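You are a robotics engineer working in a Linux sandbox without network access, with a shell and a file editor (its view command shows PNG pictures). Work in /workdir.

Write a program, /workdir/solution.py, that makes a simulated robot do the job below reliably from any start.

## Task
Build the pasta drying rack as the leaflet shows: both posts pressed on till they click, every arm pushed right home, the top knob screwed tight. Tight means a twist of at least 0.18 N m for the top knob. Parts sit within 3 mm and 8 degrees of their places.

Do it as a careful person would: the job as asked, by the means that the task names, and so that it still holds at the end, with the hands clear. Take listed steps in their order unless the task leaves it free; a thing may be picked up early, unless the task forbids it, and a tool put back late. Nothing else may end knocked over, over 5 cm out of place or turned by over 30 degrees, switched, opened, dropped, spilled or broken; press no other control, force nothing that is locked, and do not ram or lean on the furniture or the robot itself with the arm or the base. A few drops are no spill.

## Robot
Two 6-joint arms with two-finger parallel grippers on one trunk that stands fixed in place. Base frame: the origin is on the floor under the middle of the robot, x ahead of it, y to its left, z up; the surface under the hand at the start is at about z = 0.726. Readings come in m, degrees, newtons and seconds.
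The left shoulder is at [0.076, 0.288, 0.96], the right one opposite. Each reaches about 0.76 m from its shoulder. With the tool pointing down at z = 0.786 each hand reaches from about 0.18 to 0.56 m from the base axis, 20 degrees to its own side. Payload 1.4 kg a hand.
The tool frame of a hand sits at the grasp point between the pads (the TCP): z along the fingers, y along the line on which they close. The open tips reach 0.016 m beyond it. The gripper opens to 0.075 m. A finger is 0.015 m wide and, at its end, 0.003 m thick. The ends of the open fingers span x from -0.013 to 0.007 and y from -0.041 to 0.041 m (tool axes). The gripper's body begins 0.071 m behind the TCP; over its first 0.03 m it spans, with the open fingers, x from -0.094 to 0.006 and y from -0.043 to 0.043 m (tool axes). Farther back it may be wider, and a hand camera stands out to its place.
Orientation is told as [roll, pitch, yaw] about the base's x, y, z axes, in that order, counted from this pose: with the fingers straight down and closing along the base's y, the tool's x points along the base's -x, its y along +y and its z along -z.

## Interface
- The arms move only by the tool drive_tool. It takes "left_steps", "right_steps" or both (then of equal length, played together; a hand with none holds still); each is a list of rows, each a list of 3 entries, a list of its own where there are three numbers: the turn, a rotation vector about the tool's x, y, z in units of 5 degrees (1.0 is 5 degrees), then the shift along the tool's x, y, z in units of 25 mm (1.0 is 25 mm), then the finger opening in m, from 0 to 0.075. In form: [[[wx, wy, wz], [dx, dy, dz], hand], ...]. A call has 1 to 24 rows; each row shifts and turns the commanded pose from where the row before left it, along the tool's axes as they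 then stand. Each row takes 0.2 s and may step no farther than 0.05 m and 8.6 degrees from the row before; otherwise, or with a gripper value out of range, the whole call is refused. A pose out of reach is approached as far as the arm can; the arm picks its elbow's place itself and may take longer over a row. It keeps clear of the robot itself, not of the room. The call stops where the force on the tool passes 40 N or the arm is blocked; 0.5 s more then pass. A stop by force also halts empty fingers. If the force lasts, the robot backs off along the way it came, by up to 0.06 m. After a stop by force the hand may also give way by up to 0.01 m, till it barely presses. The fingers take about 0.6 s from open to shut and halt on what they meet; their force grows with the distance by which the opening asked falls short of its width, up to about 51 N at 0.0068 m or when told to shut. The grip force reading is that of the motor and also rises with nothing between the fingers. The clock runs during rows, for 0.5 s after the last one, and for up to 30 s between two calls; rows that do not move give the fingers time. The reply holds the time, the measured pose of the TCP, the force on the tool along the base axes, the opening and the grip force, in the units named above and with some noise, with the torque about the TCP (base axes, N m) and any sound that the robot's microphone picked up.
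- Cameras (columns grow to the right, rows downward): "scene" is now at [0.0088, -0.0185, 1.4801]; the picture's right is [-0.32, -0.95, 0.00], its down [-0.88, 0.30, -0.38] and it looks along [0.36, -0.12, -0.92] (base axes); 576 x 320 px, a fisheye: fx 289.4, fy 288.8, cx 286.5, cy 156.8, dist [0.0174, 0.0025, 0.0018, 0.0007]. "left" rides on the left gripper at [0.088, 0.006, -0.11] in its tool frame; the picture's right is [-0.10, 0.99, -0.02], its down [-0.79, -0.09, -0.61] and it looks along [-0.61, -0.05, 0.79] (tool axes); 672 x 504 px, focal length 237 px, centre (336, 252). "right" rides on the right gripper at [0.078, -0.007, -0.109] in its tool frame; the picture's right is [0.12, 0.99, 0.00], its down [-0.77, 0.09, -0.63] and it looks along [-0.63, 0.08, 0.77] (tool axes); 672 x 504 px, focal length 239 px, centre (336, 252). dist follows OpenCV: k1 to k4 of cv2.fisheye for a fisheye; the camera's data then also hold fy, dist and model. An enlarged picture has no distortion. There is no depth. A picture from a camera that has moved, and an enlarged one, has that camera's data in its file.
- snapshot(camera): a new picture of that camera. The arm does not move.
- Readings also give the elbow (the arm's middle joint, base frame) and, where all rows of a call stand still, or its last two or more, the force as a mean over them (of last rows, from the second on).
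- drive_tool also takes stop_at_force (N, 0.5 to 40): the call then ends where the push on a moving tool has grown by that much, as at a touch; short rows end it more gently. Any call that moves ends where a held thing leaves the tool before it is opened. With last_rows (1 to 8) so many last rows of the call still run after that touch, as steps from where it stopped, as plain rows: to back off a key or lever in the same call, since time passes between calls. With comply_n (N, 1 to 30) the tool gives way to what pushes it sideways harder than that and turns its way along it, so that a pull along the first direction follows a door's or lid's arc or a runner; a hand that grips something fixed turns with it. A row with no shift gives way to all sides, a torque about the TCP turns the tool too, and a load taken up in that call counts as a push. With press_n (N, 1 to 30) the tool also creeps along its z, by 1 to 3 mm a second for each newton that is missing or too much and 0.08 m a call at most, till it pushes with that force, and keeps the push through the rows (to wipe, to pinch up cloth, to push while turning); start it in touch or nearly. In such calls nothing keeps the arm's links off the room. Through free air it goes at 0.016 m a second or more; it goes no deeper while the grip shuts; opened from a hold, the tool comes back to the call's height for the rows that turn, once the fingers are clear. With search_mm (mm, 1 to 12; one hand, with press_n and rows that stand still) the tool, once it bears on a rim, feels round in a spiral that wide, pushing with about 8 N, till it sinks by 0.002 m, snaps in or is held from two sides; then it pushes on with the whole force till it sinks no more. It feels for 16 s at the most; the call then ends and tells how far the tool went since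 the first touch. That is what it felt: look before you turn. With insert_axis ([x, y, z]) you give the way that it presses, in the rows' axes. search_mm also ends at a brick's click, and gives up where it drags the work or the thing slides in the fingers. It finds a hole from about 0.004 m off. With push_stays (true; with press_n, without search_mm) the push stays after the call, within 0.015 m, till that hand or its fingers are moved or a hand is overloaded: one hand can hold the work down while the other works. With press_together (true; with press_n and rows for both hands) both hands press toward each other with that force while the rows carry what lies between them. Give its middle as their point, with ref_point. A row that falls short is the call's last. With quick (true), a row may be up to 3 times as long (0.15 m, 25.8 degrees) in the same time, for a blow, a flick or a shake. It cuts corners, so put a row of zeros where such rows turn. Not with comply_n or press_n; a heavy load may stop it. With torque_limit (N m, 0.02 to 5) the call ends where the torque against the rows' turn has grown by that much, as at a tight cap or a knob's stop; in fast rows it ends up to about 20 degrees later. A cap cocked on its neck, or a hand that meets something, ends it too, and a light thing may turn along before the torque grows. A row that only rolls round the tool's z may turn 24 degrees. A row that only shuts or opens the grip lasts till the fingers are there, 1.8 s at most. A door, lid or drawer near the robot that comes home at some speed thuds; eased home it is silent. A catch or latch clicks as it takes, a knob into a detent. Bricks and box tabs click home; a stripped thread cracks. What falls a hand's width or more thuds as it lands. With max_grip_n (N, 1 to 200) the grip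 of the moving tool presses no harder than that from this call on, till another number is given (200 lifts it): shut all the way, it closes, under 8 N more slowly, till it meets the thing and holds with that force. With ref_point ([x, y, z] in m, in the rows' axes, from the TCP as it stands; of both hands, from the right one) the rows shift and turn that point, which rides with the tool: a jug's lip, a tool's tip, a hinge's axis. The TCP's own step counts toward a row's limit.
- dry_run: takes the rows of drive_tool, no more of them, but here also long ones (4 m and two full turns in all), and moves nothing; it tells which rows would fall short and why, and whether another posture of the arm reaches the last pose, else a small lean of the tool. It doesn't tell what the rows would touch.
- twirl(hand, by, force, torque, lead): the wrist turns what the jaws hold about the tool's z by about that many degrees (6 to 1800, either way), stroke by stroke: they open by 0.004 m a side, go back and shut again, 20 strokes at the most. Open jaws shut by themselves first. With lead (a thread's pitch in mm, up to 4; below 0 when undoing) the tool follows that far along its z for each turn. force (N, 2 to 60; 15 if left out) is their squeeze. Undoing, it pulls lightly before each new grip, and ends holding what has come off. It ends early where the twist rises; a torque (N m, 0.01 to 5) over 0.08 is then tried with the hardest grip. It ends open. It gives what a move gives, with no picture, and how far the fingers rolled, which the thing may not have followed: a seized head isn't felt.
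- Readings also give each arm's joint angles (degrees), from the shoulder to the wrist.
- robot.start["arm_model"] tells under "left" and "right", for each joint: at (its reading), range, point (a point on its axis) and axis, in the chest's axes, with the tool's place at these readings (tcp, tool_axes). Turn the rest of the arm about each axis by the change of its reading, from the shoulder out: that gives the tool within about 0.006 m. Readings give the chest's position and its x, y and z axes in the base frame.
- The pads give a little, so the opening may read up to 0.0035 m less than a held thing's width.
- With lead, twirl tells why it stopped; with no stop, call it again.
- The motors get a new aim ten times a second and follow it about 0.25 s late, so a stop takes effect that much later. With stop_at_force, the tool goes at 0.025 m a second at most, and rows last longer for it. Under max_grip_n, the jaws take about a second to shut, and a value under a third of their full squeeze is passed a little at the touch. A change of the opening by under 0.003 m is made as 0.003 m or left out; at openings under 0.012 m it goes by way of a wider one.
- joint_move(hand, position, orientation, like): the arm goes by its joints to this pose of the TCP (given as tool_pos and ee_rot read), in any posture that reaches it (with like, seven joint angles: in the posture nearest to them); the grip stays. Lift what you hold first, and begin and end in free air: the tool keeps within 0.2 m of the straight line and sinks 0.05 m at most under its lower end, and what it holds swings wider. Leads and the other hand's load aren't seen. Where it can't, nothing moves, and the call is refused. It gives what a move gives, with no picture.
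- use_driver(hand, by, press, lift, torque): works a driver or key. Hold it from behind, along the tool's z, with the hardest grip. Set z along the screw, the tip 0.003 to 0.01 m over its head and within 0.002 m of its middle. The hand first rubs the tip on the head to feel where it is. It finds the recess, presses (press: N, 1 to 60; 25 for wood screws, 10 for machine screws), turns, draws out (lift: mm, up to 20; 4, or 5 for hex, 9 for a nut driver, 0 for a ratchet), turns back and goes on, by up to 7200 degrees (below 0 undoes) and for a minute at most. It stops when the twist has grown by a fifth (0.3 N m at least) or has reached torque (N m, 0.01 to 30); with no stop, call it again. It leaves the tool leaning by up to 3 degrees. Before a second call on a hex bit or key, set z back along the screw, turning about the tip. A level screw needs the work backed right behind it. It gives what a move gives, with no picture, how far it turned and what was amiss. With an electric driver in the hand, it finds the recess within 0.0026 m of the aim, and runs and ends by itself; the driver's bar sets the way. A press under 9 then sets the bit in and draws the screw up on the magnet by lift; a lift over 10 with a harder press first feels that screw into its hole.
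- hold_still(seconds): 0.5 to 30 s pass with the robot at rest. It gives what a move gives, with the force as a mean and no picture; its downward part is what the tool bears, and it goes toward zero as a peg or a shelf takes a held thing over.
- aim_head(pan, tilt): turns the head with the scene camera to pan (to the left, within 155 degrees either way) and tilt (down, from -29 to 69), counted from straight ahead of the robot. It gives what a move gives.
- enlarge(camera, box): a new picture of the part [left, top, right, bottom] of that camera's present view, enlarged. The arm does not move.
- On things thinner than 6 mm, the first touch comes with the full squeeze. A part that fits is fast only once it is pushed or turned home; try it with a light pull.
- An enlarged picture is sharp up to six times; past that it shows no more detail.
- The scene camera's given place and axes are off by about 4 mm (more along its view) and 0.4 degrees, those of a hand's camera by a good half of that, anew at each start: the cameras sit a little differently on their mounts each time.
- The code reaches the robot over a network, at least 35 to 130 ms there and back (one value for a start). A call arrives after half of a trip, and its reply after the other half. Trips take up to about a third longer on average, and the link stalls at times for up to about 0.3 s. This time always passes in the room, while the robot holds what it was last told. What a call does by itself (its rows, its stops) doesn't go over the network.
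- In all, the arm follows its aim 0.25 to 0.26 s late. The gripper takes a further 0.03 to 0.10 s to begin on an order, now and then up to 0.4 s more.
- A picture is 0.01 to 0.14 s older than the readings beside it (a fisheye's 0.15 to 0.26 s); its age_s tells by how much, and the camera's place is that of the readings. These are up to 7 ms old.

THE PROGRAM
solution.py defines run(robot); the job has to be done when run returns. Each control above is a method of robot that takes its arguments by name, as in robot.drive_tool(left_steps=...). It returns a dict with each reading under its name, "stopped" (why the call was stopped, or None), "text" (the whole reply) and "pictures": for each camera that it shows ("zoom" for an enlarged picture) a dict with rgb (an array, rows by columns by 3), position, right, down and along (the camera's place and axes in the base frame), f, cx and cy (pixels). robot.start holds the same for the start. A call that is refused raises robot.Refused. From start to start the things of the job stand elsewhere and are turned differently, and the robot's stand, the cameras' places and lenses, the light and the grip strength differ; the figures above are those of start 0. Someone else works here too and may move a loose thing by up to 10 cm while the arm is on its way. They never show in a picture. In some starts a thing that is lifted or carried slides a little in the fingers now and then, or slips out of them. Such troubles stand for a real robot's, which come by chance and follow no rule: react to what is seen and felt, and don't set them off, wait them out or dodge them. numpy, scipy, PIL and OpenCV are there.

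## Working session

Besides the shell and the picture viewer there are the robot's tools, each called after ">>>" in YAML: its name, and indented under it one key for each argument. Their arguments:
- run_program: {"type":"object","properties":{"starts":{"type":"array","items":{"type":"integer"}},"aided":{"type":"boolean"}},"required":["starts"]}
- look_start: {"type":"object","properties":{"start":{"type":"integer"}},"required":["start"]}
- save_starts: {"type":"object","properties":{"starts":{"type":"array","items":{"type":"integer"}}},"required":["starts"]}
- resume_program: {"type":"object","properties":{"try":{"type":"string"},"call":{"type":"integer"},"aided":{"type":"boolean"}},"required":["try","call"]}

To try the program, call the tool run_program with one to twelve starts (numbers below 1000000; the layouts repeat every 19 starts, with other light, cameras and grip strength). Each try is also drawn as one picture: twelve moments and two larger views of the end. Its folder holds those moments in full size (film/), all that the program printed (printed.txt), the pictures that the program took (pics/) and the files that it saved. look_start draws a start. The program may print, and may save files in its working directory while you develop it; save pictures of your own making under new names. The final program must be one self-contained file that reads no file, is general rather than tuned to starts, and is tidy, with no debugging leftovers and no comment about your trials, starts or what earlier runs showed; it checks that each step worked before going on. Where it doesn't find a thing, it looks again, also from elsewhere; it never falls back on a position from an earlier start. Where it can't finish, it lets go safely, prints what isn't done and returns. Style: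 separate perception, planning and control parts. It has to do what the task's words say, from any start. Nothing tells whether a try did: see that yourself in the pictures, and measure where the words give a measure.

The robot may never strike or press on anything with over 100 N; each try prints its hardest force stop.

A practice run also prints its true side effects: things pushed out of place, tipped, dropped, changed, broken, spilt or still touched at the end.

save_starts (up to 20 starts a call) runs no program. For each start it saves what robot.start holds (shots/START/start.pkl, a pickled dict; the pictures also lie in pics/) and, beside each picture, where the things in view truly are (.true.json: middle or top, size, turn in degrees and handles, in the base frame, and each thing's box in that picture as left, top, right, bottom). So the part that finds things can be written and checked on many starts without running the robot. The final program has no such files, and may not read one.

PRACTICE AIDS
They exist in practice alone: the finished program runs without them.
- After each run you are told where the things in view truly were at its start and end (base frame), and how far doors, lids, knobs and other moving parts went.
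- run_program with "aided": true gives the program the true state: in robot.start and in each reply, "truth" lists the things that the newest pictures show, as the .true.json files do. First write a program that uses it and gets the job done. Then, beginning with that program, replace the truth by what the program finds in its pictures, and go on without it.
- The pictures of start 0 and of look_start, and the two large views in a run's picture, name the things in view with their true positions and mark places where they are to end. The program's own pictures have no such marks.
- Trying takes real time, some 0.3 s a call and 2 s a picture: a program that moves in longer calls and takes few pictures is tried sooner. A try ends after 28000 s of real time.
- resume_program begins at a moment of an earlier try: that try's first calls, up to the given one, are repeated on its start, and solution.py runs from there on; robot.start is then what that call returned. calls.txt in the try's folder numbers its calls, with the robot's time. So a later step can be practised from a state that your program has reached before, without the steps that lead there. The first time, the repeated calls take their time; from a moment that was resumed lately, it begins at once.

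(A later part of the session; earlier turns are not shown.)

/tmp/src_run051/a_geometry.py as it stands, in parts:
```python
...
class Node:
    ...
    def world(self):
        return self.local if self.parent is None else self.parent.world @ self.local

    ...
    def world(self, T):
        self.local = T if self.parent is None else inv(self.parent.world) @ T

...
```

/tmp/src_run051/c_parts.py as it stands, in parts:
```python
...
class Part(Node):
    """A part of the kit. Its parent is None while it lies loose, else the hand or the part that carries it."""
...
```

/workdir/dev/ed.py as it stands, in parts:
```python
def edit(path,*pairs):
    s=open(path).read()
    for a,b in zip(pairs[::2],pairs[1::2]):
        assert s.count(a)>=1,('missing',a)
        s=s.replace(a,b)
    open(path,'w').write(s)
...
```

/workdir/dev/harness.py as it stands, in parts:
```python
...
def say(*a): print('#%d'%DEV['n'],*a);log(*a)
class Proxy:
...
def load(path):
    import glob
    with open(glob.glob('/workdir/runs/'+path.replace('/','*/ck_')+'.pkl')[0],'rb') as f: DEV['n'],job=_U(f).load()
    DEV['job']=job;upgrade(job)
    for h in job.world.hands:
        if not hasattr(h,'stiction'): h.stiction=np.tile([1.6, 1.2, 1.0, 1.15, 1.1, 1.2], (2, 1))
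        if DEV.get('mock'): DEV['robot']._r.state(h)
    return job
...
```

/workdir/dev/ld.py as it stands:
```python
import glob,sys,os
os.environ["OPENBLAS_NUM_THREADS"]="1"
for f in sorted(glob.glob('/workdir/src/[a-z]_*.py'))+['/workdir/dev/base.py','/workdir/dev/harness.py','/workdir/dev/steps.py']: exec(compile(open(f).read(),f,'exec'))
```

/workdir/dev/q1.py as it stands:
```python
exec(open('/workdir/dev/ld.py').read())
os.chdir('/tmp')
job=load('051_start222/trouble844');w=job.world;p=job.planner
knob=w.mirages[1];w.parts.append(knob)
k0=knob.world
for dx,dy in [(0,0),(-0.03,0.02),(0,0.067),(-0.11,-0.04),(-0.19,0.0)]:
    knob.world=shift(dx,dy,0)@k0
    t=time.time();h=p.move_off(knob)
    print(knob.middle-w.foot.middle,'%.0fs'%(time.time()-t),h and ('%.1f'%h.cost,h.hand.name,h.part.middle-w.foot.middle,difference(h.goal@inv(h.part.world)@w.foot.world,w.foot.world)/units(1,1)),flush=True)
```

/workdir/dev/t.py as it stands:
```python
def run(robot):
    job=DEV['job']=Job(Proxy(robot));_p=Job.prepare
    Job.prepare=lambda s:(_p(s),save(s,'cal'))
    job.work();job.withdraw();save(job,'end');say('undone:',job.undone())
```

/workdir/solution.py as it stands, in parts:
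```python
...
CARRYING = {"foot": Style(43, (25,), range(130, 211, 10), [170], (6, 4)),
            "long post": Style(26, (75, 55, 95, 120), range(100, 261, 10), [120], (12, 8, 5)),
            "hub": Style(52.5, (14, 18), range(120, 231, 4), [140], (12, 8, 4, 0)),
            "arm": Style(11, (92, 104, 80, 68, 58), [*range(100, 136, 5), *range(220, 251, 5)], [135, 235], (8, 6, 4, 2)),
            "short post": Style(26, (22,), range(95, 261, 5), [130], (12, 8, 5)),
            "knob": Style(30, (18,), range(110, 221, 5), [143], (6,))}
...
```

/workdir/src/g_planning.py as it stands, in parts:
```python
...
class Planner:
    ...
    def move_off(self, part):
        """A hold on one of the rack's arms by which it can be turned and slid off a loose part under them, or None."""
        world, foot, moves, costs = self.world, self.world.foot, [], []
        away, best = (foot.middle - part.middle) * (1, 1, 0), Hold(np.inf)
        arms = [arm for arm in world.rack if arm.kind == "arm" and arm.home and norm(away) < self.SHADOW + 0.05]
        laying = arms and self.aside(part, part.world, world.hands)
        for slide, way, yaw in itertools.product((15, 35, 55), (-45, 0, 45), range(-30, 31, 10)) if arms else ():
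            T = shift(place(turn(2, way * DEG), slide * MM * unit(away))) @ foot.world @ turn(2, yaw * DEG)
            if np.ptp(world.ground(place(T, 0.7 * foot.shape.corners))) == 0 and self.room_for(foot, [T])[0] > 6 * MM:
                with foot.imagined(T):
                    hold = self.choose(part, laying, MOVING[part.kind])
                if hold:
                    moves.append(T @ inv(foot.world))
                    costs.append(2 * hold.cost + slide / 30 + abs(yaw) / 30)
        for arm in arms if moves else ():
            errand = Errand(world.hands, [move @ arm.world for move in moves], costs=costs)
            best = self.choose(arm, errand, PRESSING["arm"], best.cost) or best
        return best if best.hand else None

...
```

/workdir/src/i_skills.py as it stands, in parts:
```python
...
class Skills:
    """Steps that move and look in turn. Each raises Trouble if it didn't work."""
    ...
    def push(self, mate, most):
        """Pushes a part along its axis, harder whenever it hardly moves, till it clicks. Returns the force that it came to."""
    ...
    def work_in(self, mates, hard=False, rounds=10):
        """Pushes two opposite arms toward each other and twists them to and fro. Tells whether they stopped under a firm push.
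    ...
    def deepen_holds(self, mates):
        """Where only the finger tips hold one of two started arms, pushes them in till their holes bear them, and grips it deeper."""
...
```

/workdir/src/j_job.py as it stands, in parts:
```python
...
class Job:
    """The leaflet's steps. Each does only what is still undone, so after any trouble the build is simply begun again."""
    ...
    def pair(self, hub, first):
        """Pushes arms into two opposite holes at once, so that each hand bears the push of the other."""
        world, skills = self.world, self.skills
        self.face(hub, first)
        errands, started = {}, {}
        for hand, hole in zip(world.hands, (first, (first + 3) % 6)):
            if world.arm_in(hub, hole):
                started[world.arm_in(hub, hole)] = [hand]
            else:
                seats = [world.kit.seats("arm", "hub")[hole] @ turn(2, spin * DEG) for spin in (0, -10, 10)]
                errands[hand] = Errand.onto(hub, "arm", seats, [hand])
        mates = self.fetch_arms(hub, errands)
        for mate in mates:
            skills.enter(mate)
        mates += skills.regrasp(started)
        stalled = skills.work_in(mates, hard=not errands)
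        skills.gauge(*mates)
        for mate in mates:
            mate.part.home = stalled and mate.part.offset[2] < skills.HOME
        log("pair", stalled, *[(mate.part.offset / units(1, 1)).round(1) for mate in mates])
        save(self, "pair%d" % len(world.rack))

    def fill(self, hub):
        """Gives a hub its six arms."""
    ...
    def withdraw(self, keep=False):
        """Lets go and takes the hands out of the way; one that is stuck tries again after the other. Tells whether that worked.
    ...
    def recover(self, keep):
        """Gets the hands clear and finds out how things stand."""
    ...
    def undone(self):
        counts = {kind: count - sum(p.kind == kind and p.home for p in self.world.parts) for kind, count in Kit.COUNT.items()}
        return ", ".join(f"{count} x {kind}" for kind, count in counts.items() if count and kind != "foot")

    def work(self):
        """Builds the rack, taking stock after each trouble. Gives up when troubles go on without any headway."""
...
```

```bash
cd /workdir && sed -i 's/itertools.product((15, 35, 55), (-45, 0, 45), range(-30, 31, 10))/itertools.product((10, 35, 60), range(-90, 91, 45), range(-30, 31, 10))/' src/g_planning.py && sed -i 's/for dx,dy in .*/for dx,dy in [(0,0),(0,0.067),(-0.02,0.067)]:/' dev/q1.py && python dev/q1.py
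cat > dev/u.py <<'E'
def run(robot):
    Proxy(robot);job=load('051_start222/trouble815')
    job.recover(True);job.work();job.withdraw();say('undone:',job.undone())
E
dev/mk dev/u.py
```

```text
[ 0.114 -0.067 -0.003] 19s ('11.8', 'right', array([-0.059, -0.057,  0.229]), array([30.514, 51.661, -0.   ,  0.   ,  0.   ,  0.   ]))
[ 0.114 -0.    -0.003] 26s ('14.2', 'right', array([-0.059, -0.057,  0.229]), array([  0.068,  60.   ,   0.   ,  -0.291,   0.042, -19.998]))
[ 0.094 -0.    -0.003] 22s None
```

>>> resume_program:
  try: "051_start222"
  call: 815

```text
start 222: the program ran to its end; ended at 2102 s after 419 calls; force stops 0; side effects: none; picture: runs/052_start222/film.png
truly, at the start (base frame, m): rack foot middle [0.434, 0.064, 0.744], turned 35.0 degrees; six-sided hub middle [0.642, 0.145, 0.737], turned -83.0 degrees; drying arm middle [0.451, 0.224, 0.742], turned 0.0 degrees; drying arm middle [0.451, 0.264, 0.742], turned -180.0 degrees; drying arm middle [0.457, 0.287, 0.742], turned -180.0 degrees; drying arm middle [0.45, 0.344, 0.742], turned -180.0 degrees; drying arm middle [0.45, 0.385, 0.742], turned -180.0 degrees; drying arm middle [0.45, 0.425, 0.742], turned -180.0 degrees; six-sided hub middle [0.647, -0.07, 0.736], turned -100.0 degrees; drying arm middle [0.451, -0.083, 0.742], turned -180.0 degrees; drying arm middle [0.451, -0.123, 0.742], turned -180.0 degrees; drying arm middle [0.451, -0.163, 0.742], turned -180.0 degrees; drying arm middle [0.451, -0.204, 0.742], turned -180.0 degrees; drying arm middle [0.451, -0.244, 0.742], turned -180.0 degrees; drying arm middle [0.451, -0.284, 0.742], turned -180.0 degrees; long post middle [0.571, 0.071, 0.741], turned -180.0 degrees
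truly, at the end (base frame, m): rack foot middle [0.399, 0.096, 0.744], turned 26.0 degrees; six-sided hub middle [0.399, 0.096, 0.903], turned 85.0 degrees; drying arm middle [0.392, 0.013, 0.908], turned 85.0 degrees; drying arm middle [0.468, 0.049, 0.908], turned -35.0 degrees; drying arm middle [0.474, 0.132, 0.908], turned 25.0 degrees; drying arm middle [0.482, 0.086, 0.972], turned -7.0 degrees; drying arm middle [0.449, 0.162, 0.972], turned 53.0 degrees; drying arm middle [0.366, 0.173, 0.972], turned 113.0 degrees; six-sided hub middle [0.399, 0.096, 0.966], turned -127.0 degrees; drying arm middle [0.407, 0.179, 0.909], turned 84.0 degrees; drying arm middle [0.331, 0.144, 0.908], turned 144.0 degrees; drying arm middle [0.323, 0.061, 0.909], turned -156.0 degrees; drying arm middle [0.316, 0.107, 0.972], turned 172.0 degrees; drying arm middle [0.347, 0.03, 0.972], turned -128.0 degrees; drying arm middle [0.429, 0.018, 0.972], turned -69.0 degrees; long post middle [0.399, 0.096, 0.837], turned 83.0 degrees
#872 Trouble: no knob could be taken where it lay
#1234 undone:
```

```bash
cd /workdir; dev/lg 052_start222 'tap\|lean' | sed -E 's/ (lon|hub|arm|sho)-?[0-9.]+//g' | cut -c1-170 | awk 'NR<42 || /tighten|undone/'; dev/lg 052_start222 'tap\|lean' | tail -4 | cut -c1-250
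```

```text
#821 find turn [0.35 0.37 0.36 0.39 0.41 0.43 0.94 0.94 0.94 0.44 0.42 0.41 0.39 0.38 0.39]
#832 find turn [0.35 0.37 0.36 0.39 0.4 0.43 0.94 0.94 0.94 0.44 0.41 0.4 0.38 0.37 0.38]
#832 recovered {}
#832 hold arm right 10.5 120.2 tilt 210 29 [0.352 -0.021 0.908]
#836 rack 0.89(1040)/0.94(1857) [372.1 58.8 743.7]
#840 take arm (([-1. , -0.3, -0.9, 0.1, -0.2, -0.1]), 0.0104)
#847 rack 0.91(1015)/0.94(1837) [391.1 88.9 743.7]
#849 hold knob right 3.9 26.9 tilt 210 48 [0.485 -0.008 0.741]
#853 locate knob 1.00(51) 1.00(51) 1.00 [-1. -1.5 -0.4 0.3 -0.2 -0. ]
#858 take knob (([-0.3, 0.4, -0.4, 0. , -0.6, 0.3]), 0.0296)
#860 in hand knob 0.91 [1.3 -0.2 -0. 0.1 -0.6 -0.3]
#864 in hand knob 0.97 [0.2 -0.2 -0.1 -0.5 -0.4 -0. ]
#872 locate knob 1.00(60) 1.00(60) 1.00 [0. -0. 0.5 0. 0. 0. ]
#872 Trouble: no knob could be taken where it lay
#872 checkpoint trouble872 t=2199 cpu=113
#878 find turn [0.35 0.34 0.35 0.36 0.38 0.4 0.94 0.94 0.94 0.45 0.38 0.39 0.39 0.36 0.35]
#889 find turn [0.36 0.34 0.36 0.36 0.38 0.41 0.94 0.94 0.94 0.45 0.38 0.38 0.4 0.36 0.35]
#889 recovered {}
#889 hold knob left 1.8 26.5 tilt 145 48 [0.435 -0.157 0.741]
#893 locate knob 0.96(57) 0.96(57) 0.96 [1.9 -0.3 -0.4 0.1 0.3 -0.1]
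#898 take knob (([-1.2, 0.7, -1. , 0.4, 1.7, -0.4]), 0.0292)
#901 in hand knob 0.77 [-0.4 0.3 0.7 -0.3 0.2 0.1]
#905 in hand knob 0.93 [-0.5 0.2 0.1 0.2 0.9 0. ]
#907 look 0.95(752)/0.94(1036) 0.95(53)/1.00(12) [-4.4 -0.1 37.2 0.1 1. -0.3] doubt 0.46 [390.5 88.6 744. ]
#912 look 0.95(699)/0.94(1046) 0.93(52)/1.00(10) [-1.4 -0.2 14. 0.1 0.5 -0.4] doubt 0.53 [390.5 88.6 744.1]
#919 look 0.95(685)/0.95(1046) 0.93(51)/0.92(10) [-0.3 0.3 12.9 0.2 0.3 -0.1] doubt 0.54 [390.5 88.6 744.1]
#920 creep [-0. 0.6 10.1 0. 0.8 -0.1]
#921 creep [0.3 0.7 8.2 -0.1 1. 0.2]
#927 find turn [0.43 0.41 0.4 0.4 0.41 0.41 0.4 0.41 0.42 0.43 0.48 0.93 0.93 0.56 0.46]
#927 look 0.97(761)/0.95(1139) 0.97(45)/0.91(13) [-0.1 0. 8.1 0.3 -0.3 -44.4] doubt 0.29 [390.6 87.9 744.1]
#931 rack 0.91(1144)/0.94(1274) [390.8 87.7 744. ] kno8.1(0.87,0.85,39)
#942 rack 0.91(1158)/0.94(1264) [391.2 87.9 743.9] kno7.9(0.84,0.82,41)
#951 rack 0.91(1170)/0.94(1274) [391.2 87.8 743.9] kno7.7(0.82,0.80,45)
#962 rack 0.90(1187)/0.94(1243) [391.2 87.8 743.8] kno7.4(0.83,0.79,41)
#971 rack 0.90(1169)/0.94(1261) [391.3 87.7 743.8] kno7.2(0.84,0.81,42)
#982 rack 0.90(1164)/0.94(1268) [391.3 87.7 743.7] kno6.9(0.83,0.80,41)
#991 rack 0.91(1169)/0.94(1271) [391.2 87.7 743.7] kno6.7(0.83,0.78,40)
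#1002 rack 0.91(1161)/0.94(1267) [391.2 87.6 743.6] kno6.5(0.79,0.77,38)
#1012 rack 0.91(1150)/0.94(1257) [391.3 87.5 743.6] kno6.3(0.83,0.79,39)
#1022 rack 0.91(1153)/0.94(1273) [391.3 87.4 743.5] kno6.0(0.80,0.78,44)
#1033 rack 0.90(1149)/0.93(1248) [391.3 87.5 743.5] kno5.6(0.81,0.77,37)
#1224 tighten 16 0.13 [0.27 0.28 0.35 0.33 0.35 0.41 0.41]
#1234 undone: 
#1224 tighten 16 0.13 [0.27 0.28 0.35 0.33 0.35 0.41 0.41]
#1232 rack 0.76(1353)/0.85(1572) [387.2 95. 743.3] lon1.1 arm0.1 arm1.9 arm0.8 arm1.8 arm0.3 arm-0.0 arm0.4 arm0.2 arm0.3 arm0.4 arm-0.1 arm-2.1 hub1.0 hub0.9 sho0.6 kno1.1(0.91,0.91,68)
#1234 checkpoint knob18 t=3412 cpu=182
#1234 undone: 
```

```bash
cd /workdir && cat > dev/u.py <<'E'
def run(robot):
    Proxy(robot);job=load('051_start212/cal')
    Job.work.__defaults__;Skills.screw=lambda *a:True
    job.work();job.withdraw();say('undone:',job.undone())
E
timeout 550 python dev/mock.py dev/u.py 2>&1 | tail; grep -E "hold arm|deepened" /tmp/mock/dev.txt | cut -c1-100; dev/mk; rm -rf /tmp/src_run053; cp -r src /tmp/src_run053; df -h . | tail -1
```

```text
#128 Trouble: the long post doesn't go home
#140 Trouble: the left hand can't get there
#167 Trouble: the long post doesn't go home
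#194 Trouble: the long post doesn't go home
#206 Trouble: a part of the rack can't be reached
#218 Trouble: a part of the rack can't be reached
#230 Trouble: a part of the rack can't be reached
#230 undone: 1 x long post, 2 x hub, 12 x arm, 1 x short post, 1 x knob
/dev/vda        252G   24G   58G  29% /
```

```bash
cd /workdir && cat > dev/u.py <<'E'
def run(robot):
    Proxy(robot);job=load('051_start212/cal')
    Skills.screw=lambda s,m:s.push(m,8)>-1;Part.clicked=property(lambda s:s.parent is not None and (isinstance(s.parent,Part) or any(h.mate and h.mate.height<0 for h in job.world.hands)),lambda s,v:None)
    job.work();job.withdraw();say('undone:',job.undone())
E
timeout 570 python dev/mock.py dev/u.py 2>&1 | tail; grep -E "hold arm|deepened" /tmp/mock/dev.txt | cut -c1-100
```

```text
#172 Trouble: the hub doesn't go home
#184 Trouble: the left hand can't get there
#406 Trouble: the arm can't be brought to its seat as it is held
#424 Trouble: the arm can't be brought to its seat as it is held
#462 Trouble: no arm could be taken where it lay
#523 Trouble: no arm could be taken where it lay
#583 Trouble: no arm could be taken where it lay
#643 Trouble: no arm could be taken where it lay
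#702 Trouble: no arm could be taken where it lay
#702 undone: 1 x hub, 10 x arm, 1 x short post, 1 x knob
#290 hold arm left 2.6 103.0 tilt 220 30 [0.376 0.072 0.753]
#292 hold arm right 5.8 98.3 tilt 100 30 [ 0.296 -0.235  0.753]
#393 hold arm left 1.5 102.5 tilt 225 30 [0.398 0.109 0.753]
#395 hold arm right 5.6 98.3 tilt 100 30 [ 0.285 -0.275  0.753]
```

```bash
cd /workdir && cat > dev/u.py <<'E'
def run(robot):
    Proxy(robot);job=load('051_start212/hub3')
    job.fill([p for p in job.world.rack if p.kind=='hub'][0]);say('undone:',job.undone())
E
timeout 570 python dev/mock.py dev/u.py 2>&1 | tail; grep -E "hold arm|deepened" /tmp/mock/dev.txt | cut -c1-100; dev/lg 051_start212 tap | grep "hold arm" | head -6
```

```text
#430 undone: 1 x hub, 6 x arm, 1 x short post, 1 x knob
#185 hold arm left 0.7 101.5 tilt 235 30 [0.376 0.072 0.753]
#187 hold arm right 4.1 88.5 tilt 115 30 [ 0.296 -0.235  0.753]
#270 hold arm left 0.8 100.9 tilt 240 30 [0.398 0.109 0.753]
#272 hold arm right 4.0 88.5 tilt 115 30 [ 0.285 -0.275  0.753]
#359 hold arm left 1.0 100.9 tilt 240 30 [0.397 0.153 0.753]
#361 hold arm right 3.8 88.5 tilt 115 30 [ 0.275 -0.315  0.753]
#188 hold arm left 0.7 101.5 tilt 235 30 [0.376 0.072 0.753]
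#190 hold arm right 3.3 89.3 tilt 115 30 [0.296 -0.235 0.753]
#286 hold arm left 0.8 100.9 tilt 240 30 [0.398 0.109 0.753]
#288 hold arm right 3.8 102.8 tilt 115 30 [0.285 -0.275 0.753]
#455 hold arm left 0.9 100.9 tilt 240 30 [0.397 0.153 0.753]
#457 hold arm right 3.7 91.2 tilt 120 30 [0.275 -0.315 0.753]
```

```bash
cd /workdir && cat > dev/u.py <<'E'
def run(robot):
    Proxy(robot);job=load('051_start212/hub3');CARRYING['arm'].depths=(2,)
    job.fill([p for p in job.world.rack if p.kind=='hub'][0]);say('undone:',job.undone())
E
timeout 570 python dev/mock.py dev/u.py 2>&1 | tail; grep -E "hold arm|deepened" /tmp/mock/dev.txt | cut -c1-100; dev/mk; tail -5 solution.py
```

```text
#422 undone: 1 x hub, 6 x arm, 1 x short post, 1 x knob
#185 hold arm left 0.5 104.9 tilt 235 30 [0.376 0.072 0.753]
#187 hold arm right 3.0 102.8 tilt 115 30 [ 0.296 -0.235  0.753]
#270 hold arm left 0.6 103.9 tilt 240 30 [0.398 0.109 0.753]
#272 hold arm right 2.9 102.8 tilt 115 30 [ 0.285 -0.275  0.753]
#355 hold arm left 0.8 103.9 tilt 240 30 [0.397 0.153 0.753]
#357 hold arm right 2.8 91.2 tilt 120 30 [ 0.275 -0.315  0.753]
    raise SystemExit
def run(robot):
    job=DEV['job']=Job(Proxy(robot));_p=Job.prepare
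    Job.prepare=lambda s:(_p(s),save(s,'cal'))
    job.work();job.withdraw();save(job,'end');say('undone:',job.undone())
```

```bash
cd /workdir && python - <<'E'
exec(open('/workdir/dev/ed.py').read())
edit('src/j_job.py','''        stalled = skills.work_in(''','''        skills.deepen_holds(mates)
        stalled = skills.work_in(''')
E
timeout 570 python dev/mock.py dev/u.py 2>&1 | tail; grep -E "hold arm|deepened" /tmp/mock/dev.txt | cut -c1-100; dev/mk; rm -rf /tmp/src_run053; cp -r src /tmp/src_run053
```

```text
#477 undone: 1 x hub, 6 x arm, 1 x short post, 1 x knob
#185 hold arm left 0.5 104.9 tilt 235 30 [0.376 0.072 0.753]
#187 hold arm right 3.0 102.8 tilt 115 30 [ 0.296 -0.235  0.753]
#246 deepened 9.0
#253 deepened 9.0
#287 hold arm left 0.6 103.9 tilt 240 30 [0.398 0.109 0.753]
#289 hold arm right 2.9 102.8 tilt 115 30 [ 0.285 -0.275  0.753]
#350 deepened 9.0
#357 deepened 9.0
#391 hold arm left 0.8 103.9 tilt 240 30 [0.397 0.153 0.753]
#393 hold arm right 2.8 91.2 tilt 120 30 [ 0.275 -0.315  0.753]
#451 deepened 9.0
#458 deepened 9.0
```

```bash
cd /workdir && ls && cat dev/mk && cat dev/t.py && wc -l src/* && df -h . | tail -1
```

```text
__pycache__
dev
pics
runs
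shots
solution.py
src
start0
view
worlds
#!/bin/sh
cd /workdir; cat src/[a-z]_*.py dev/base.py dev/harness.py dev/steps.py ${1:-dev/t.py} > solution.py; python -m py_compile solution.py
def run(robot):
    job=DEV['job']=Job(Proxy(robot));_p=Job.prepare
    Job.prepare=lambda s:(_p(s),save(s,'cal'))
    job.work();job.withdraw();save(job,'end');say('undone:',job.undone())
   213 src/a_geometry.py
   104 src/b_shapes.py
   170 src/c_parts.py
   194 src/c_world.py
   244 src/d_vision.py
   234 src/e_survey.py
   305 src/f_eyes.py
   434 src/g_planning.py
   203 src/h_control.py
   357 src/i_skills.py
   264 src/j_job.py
  2722 total
/dev/vda        252G   24G   58G  30% /
```

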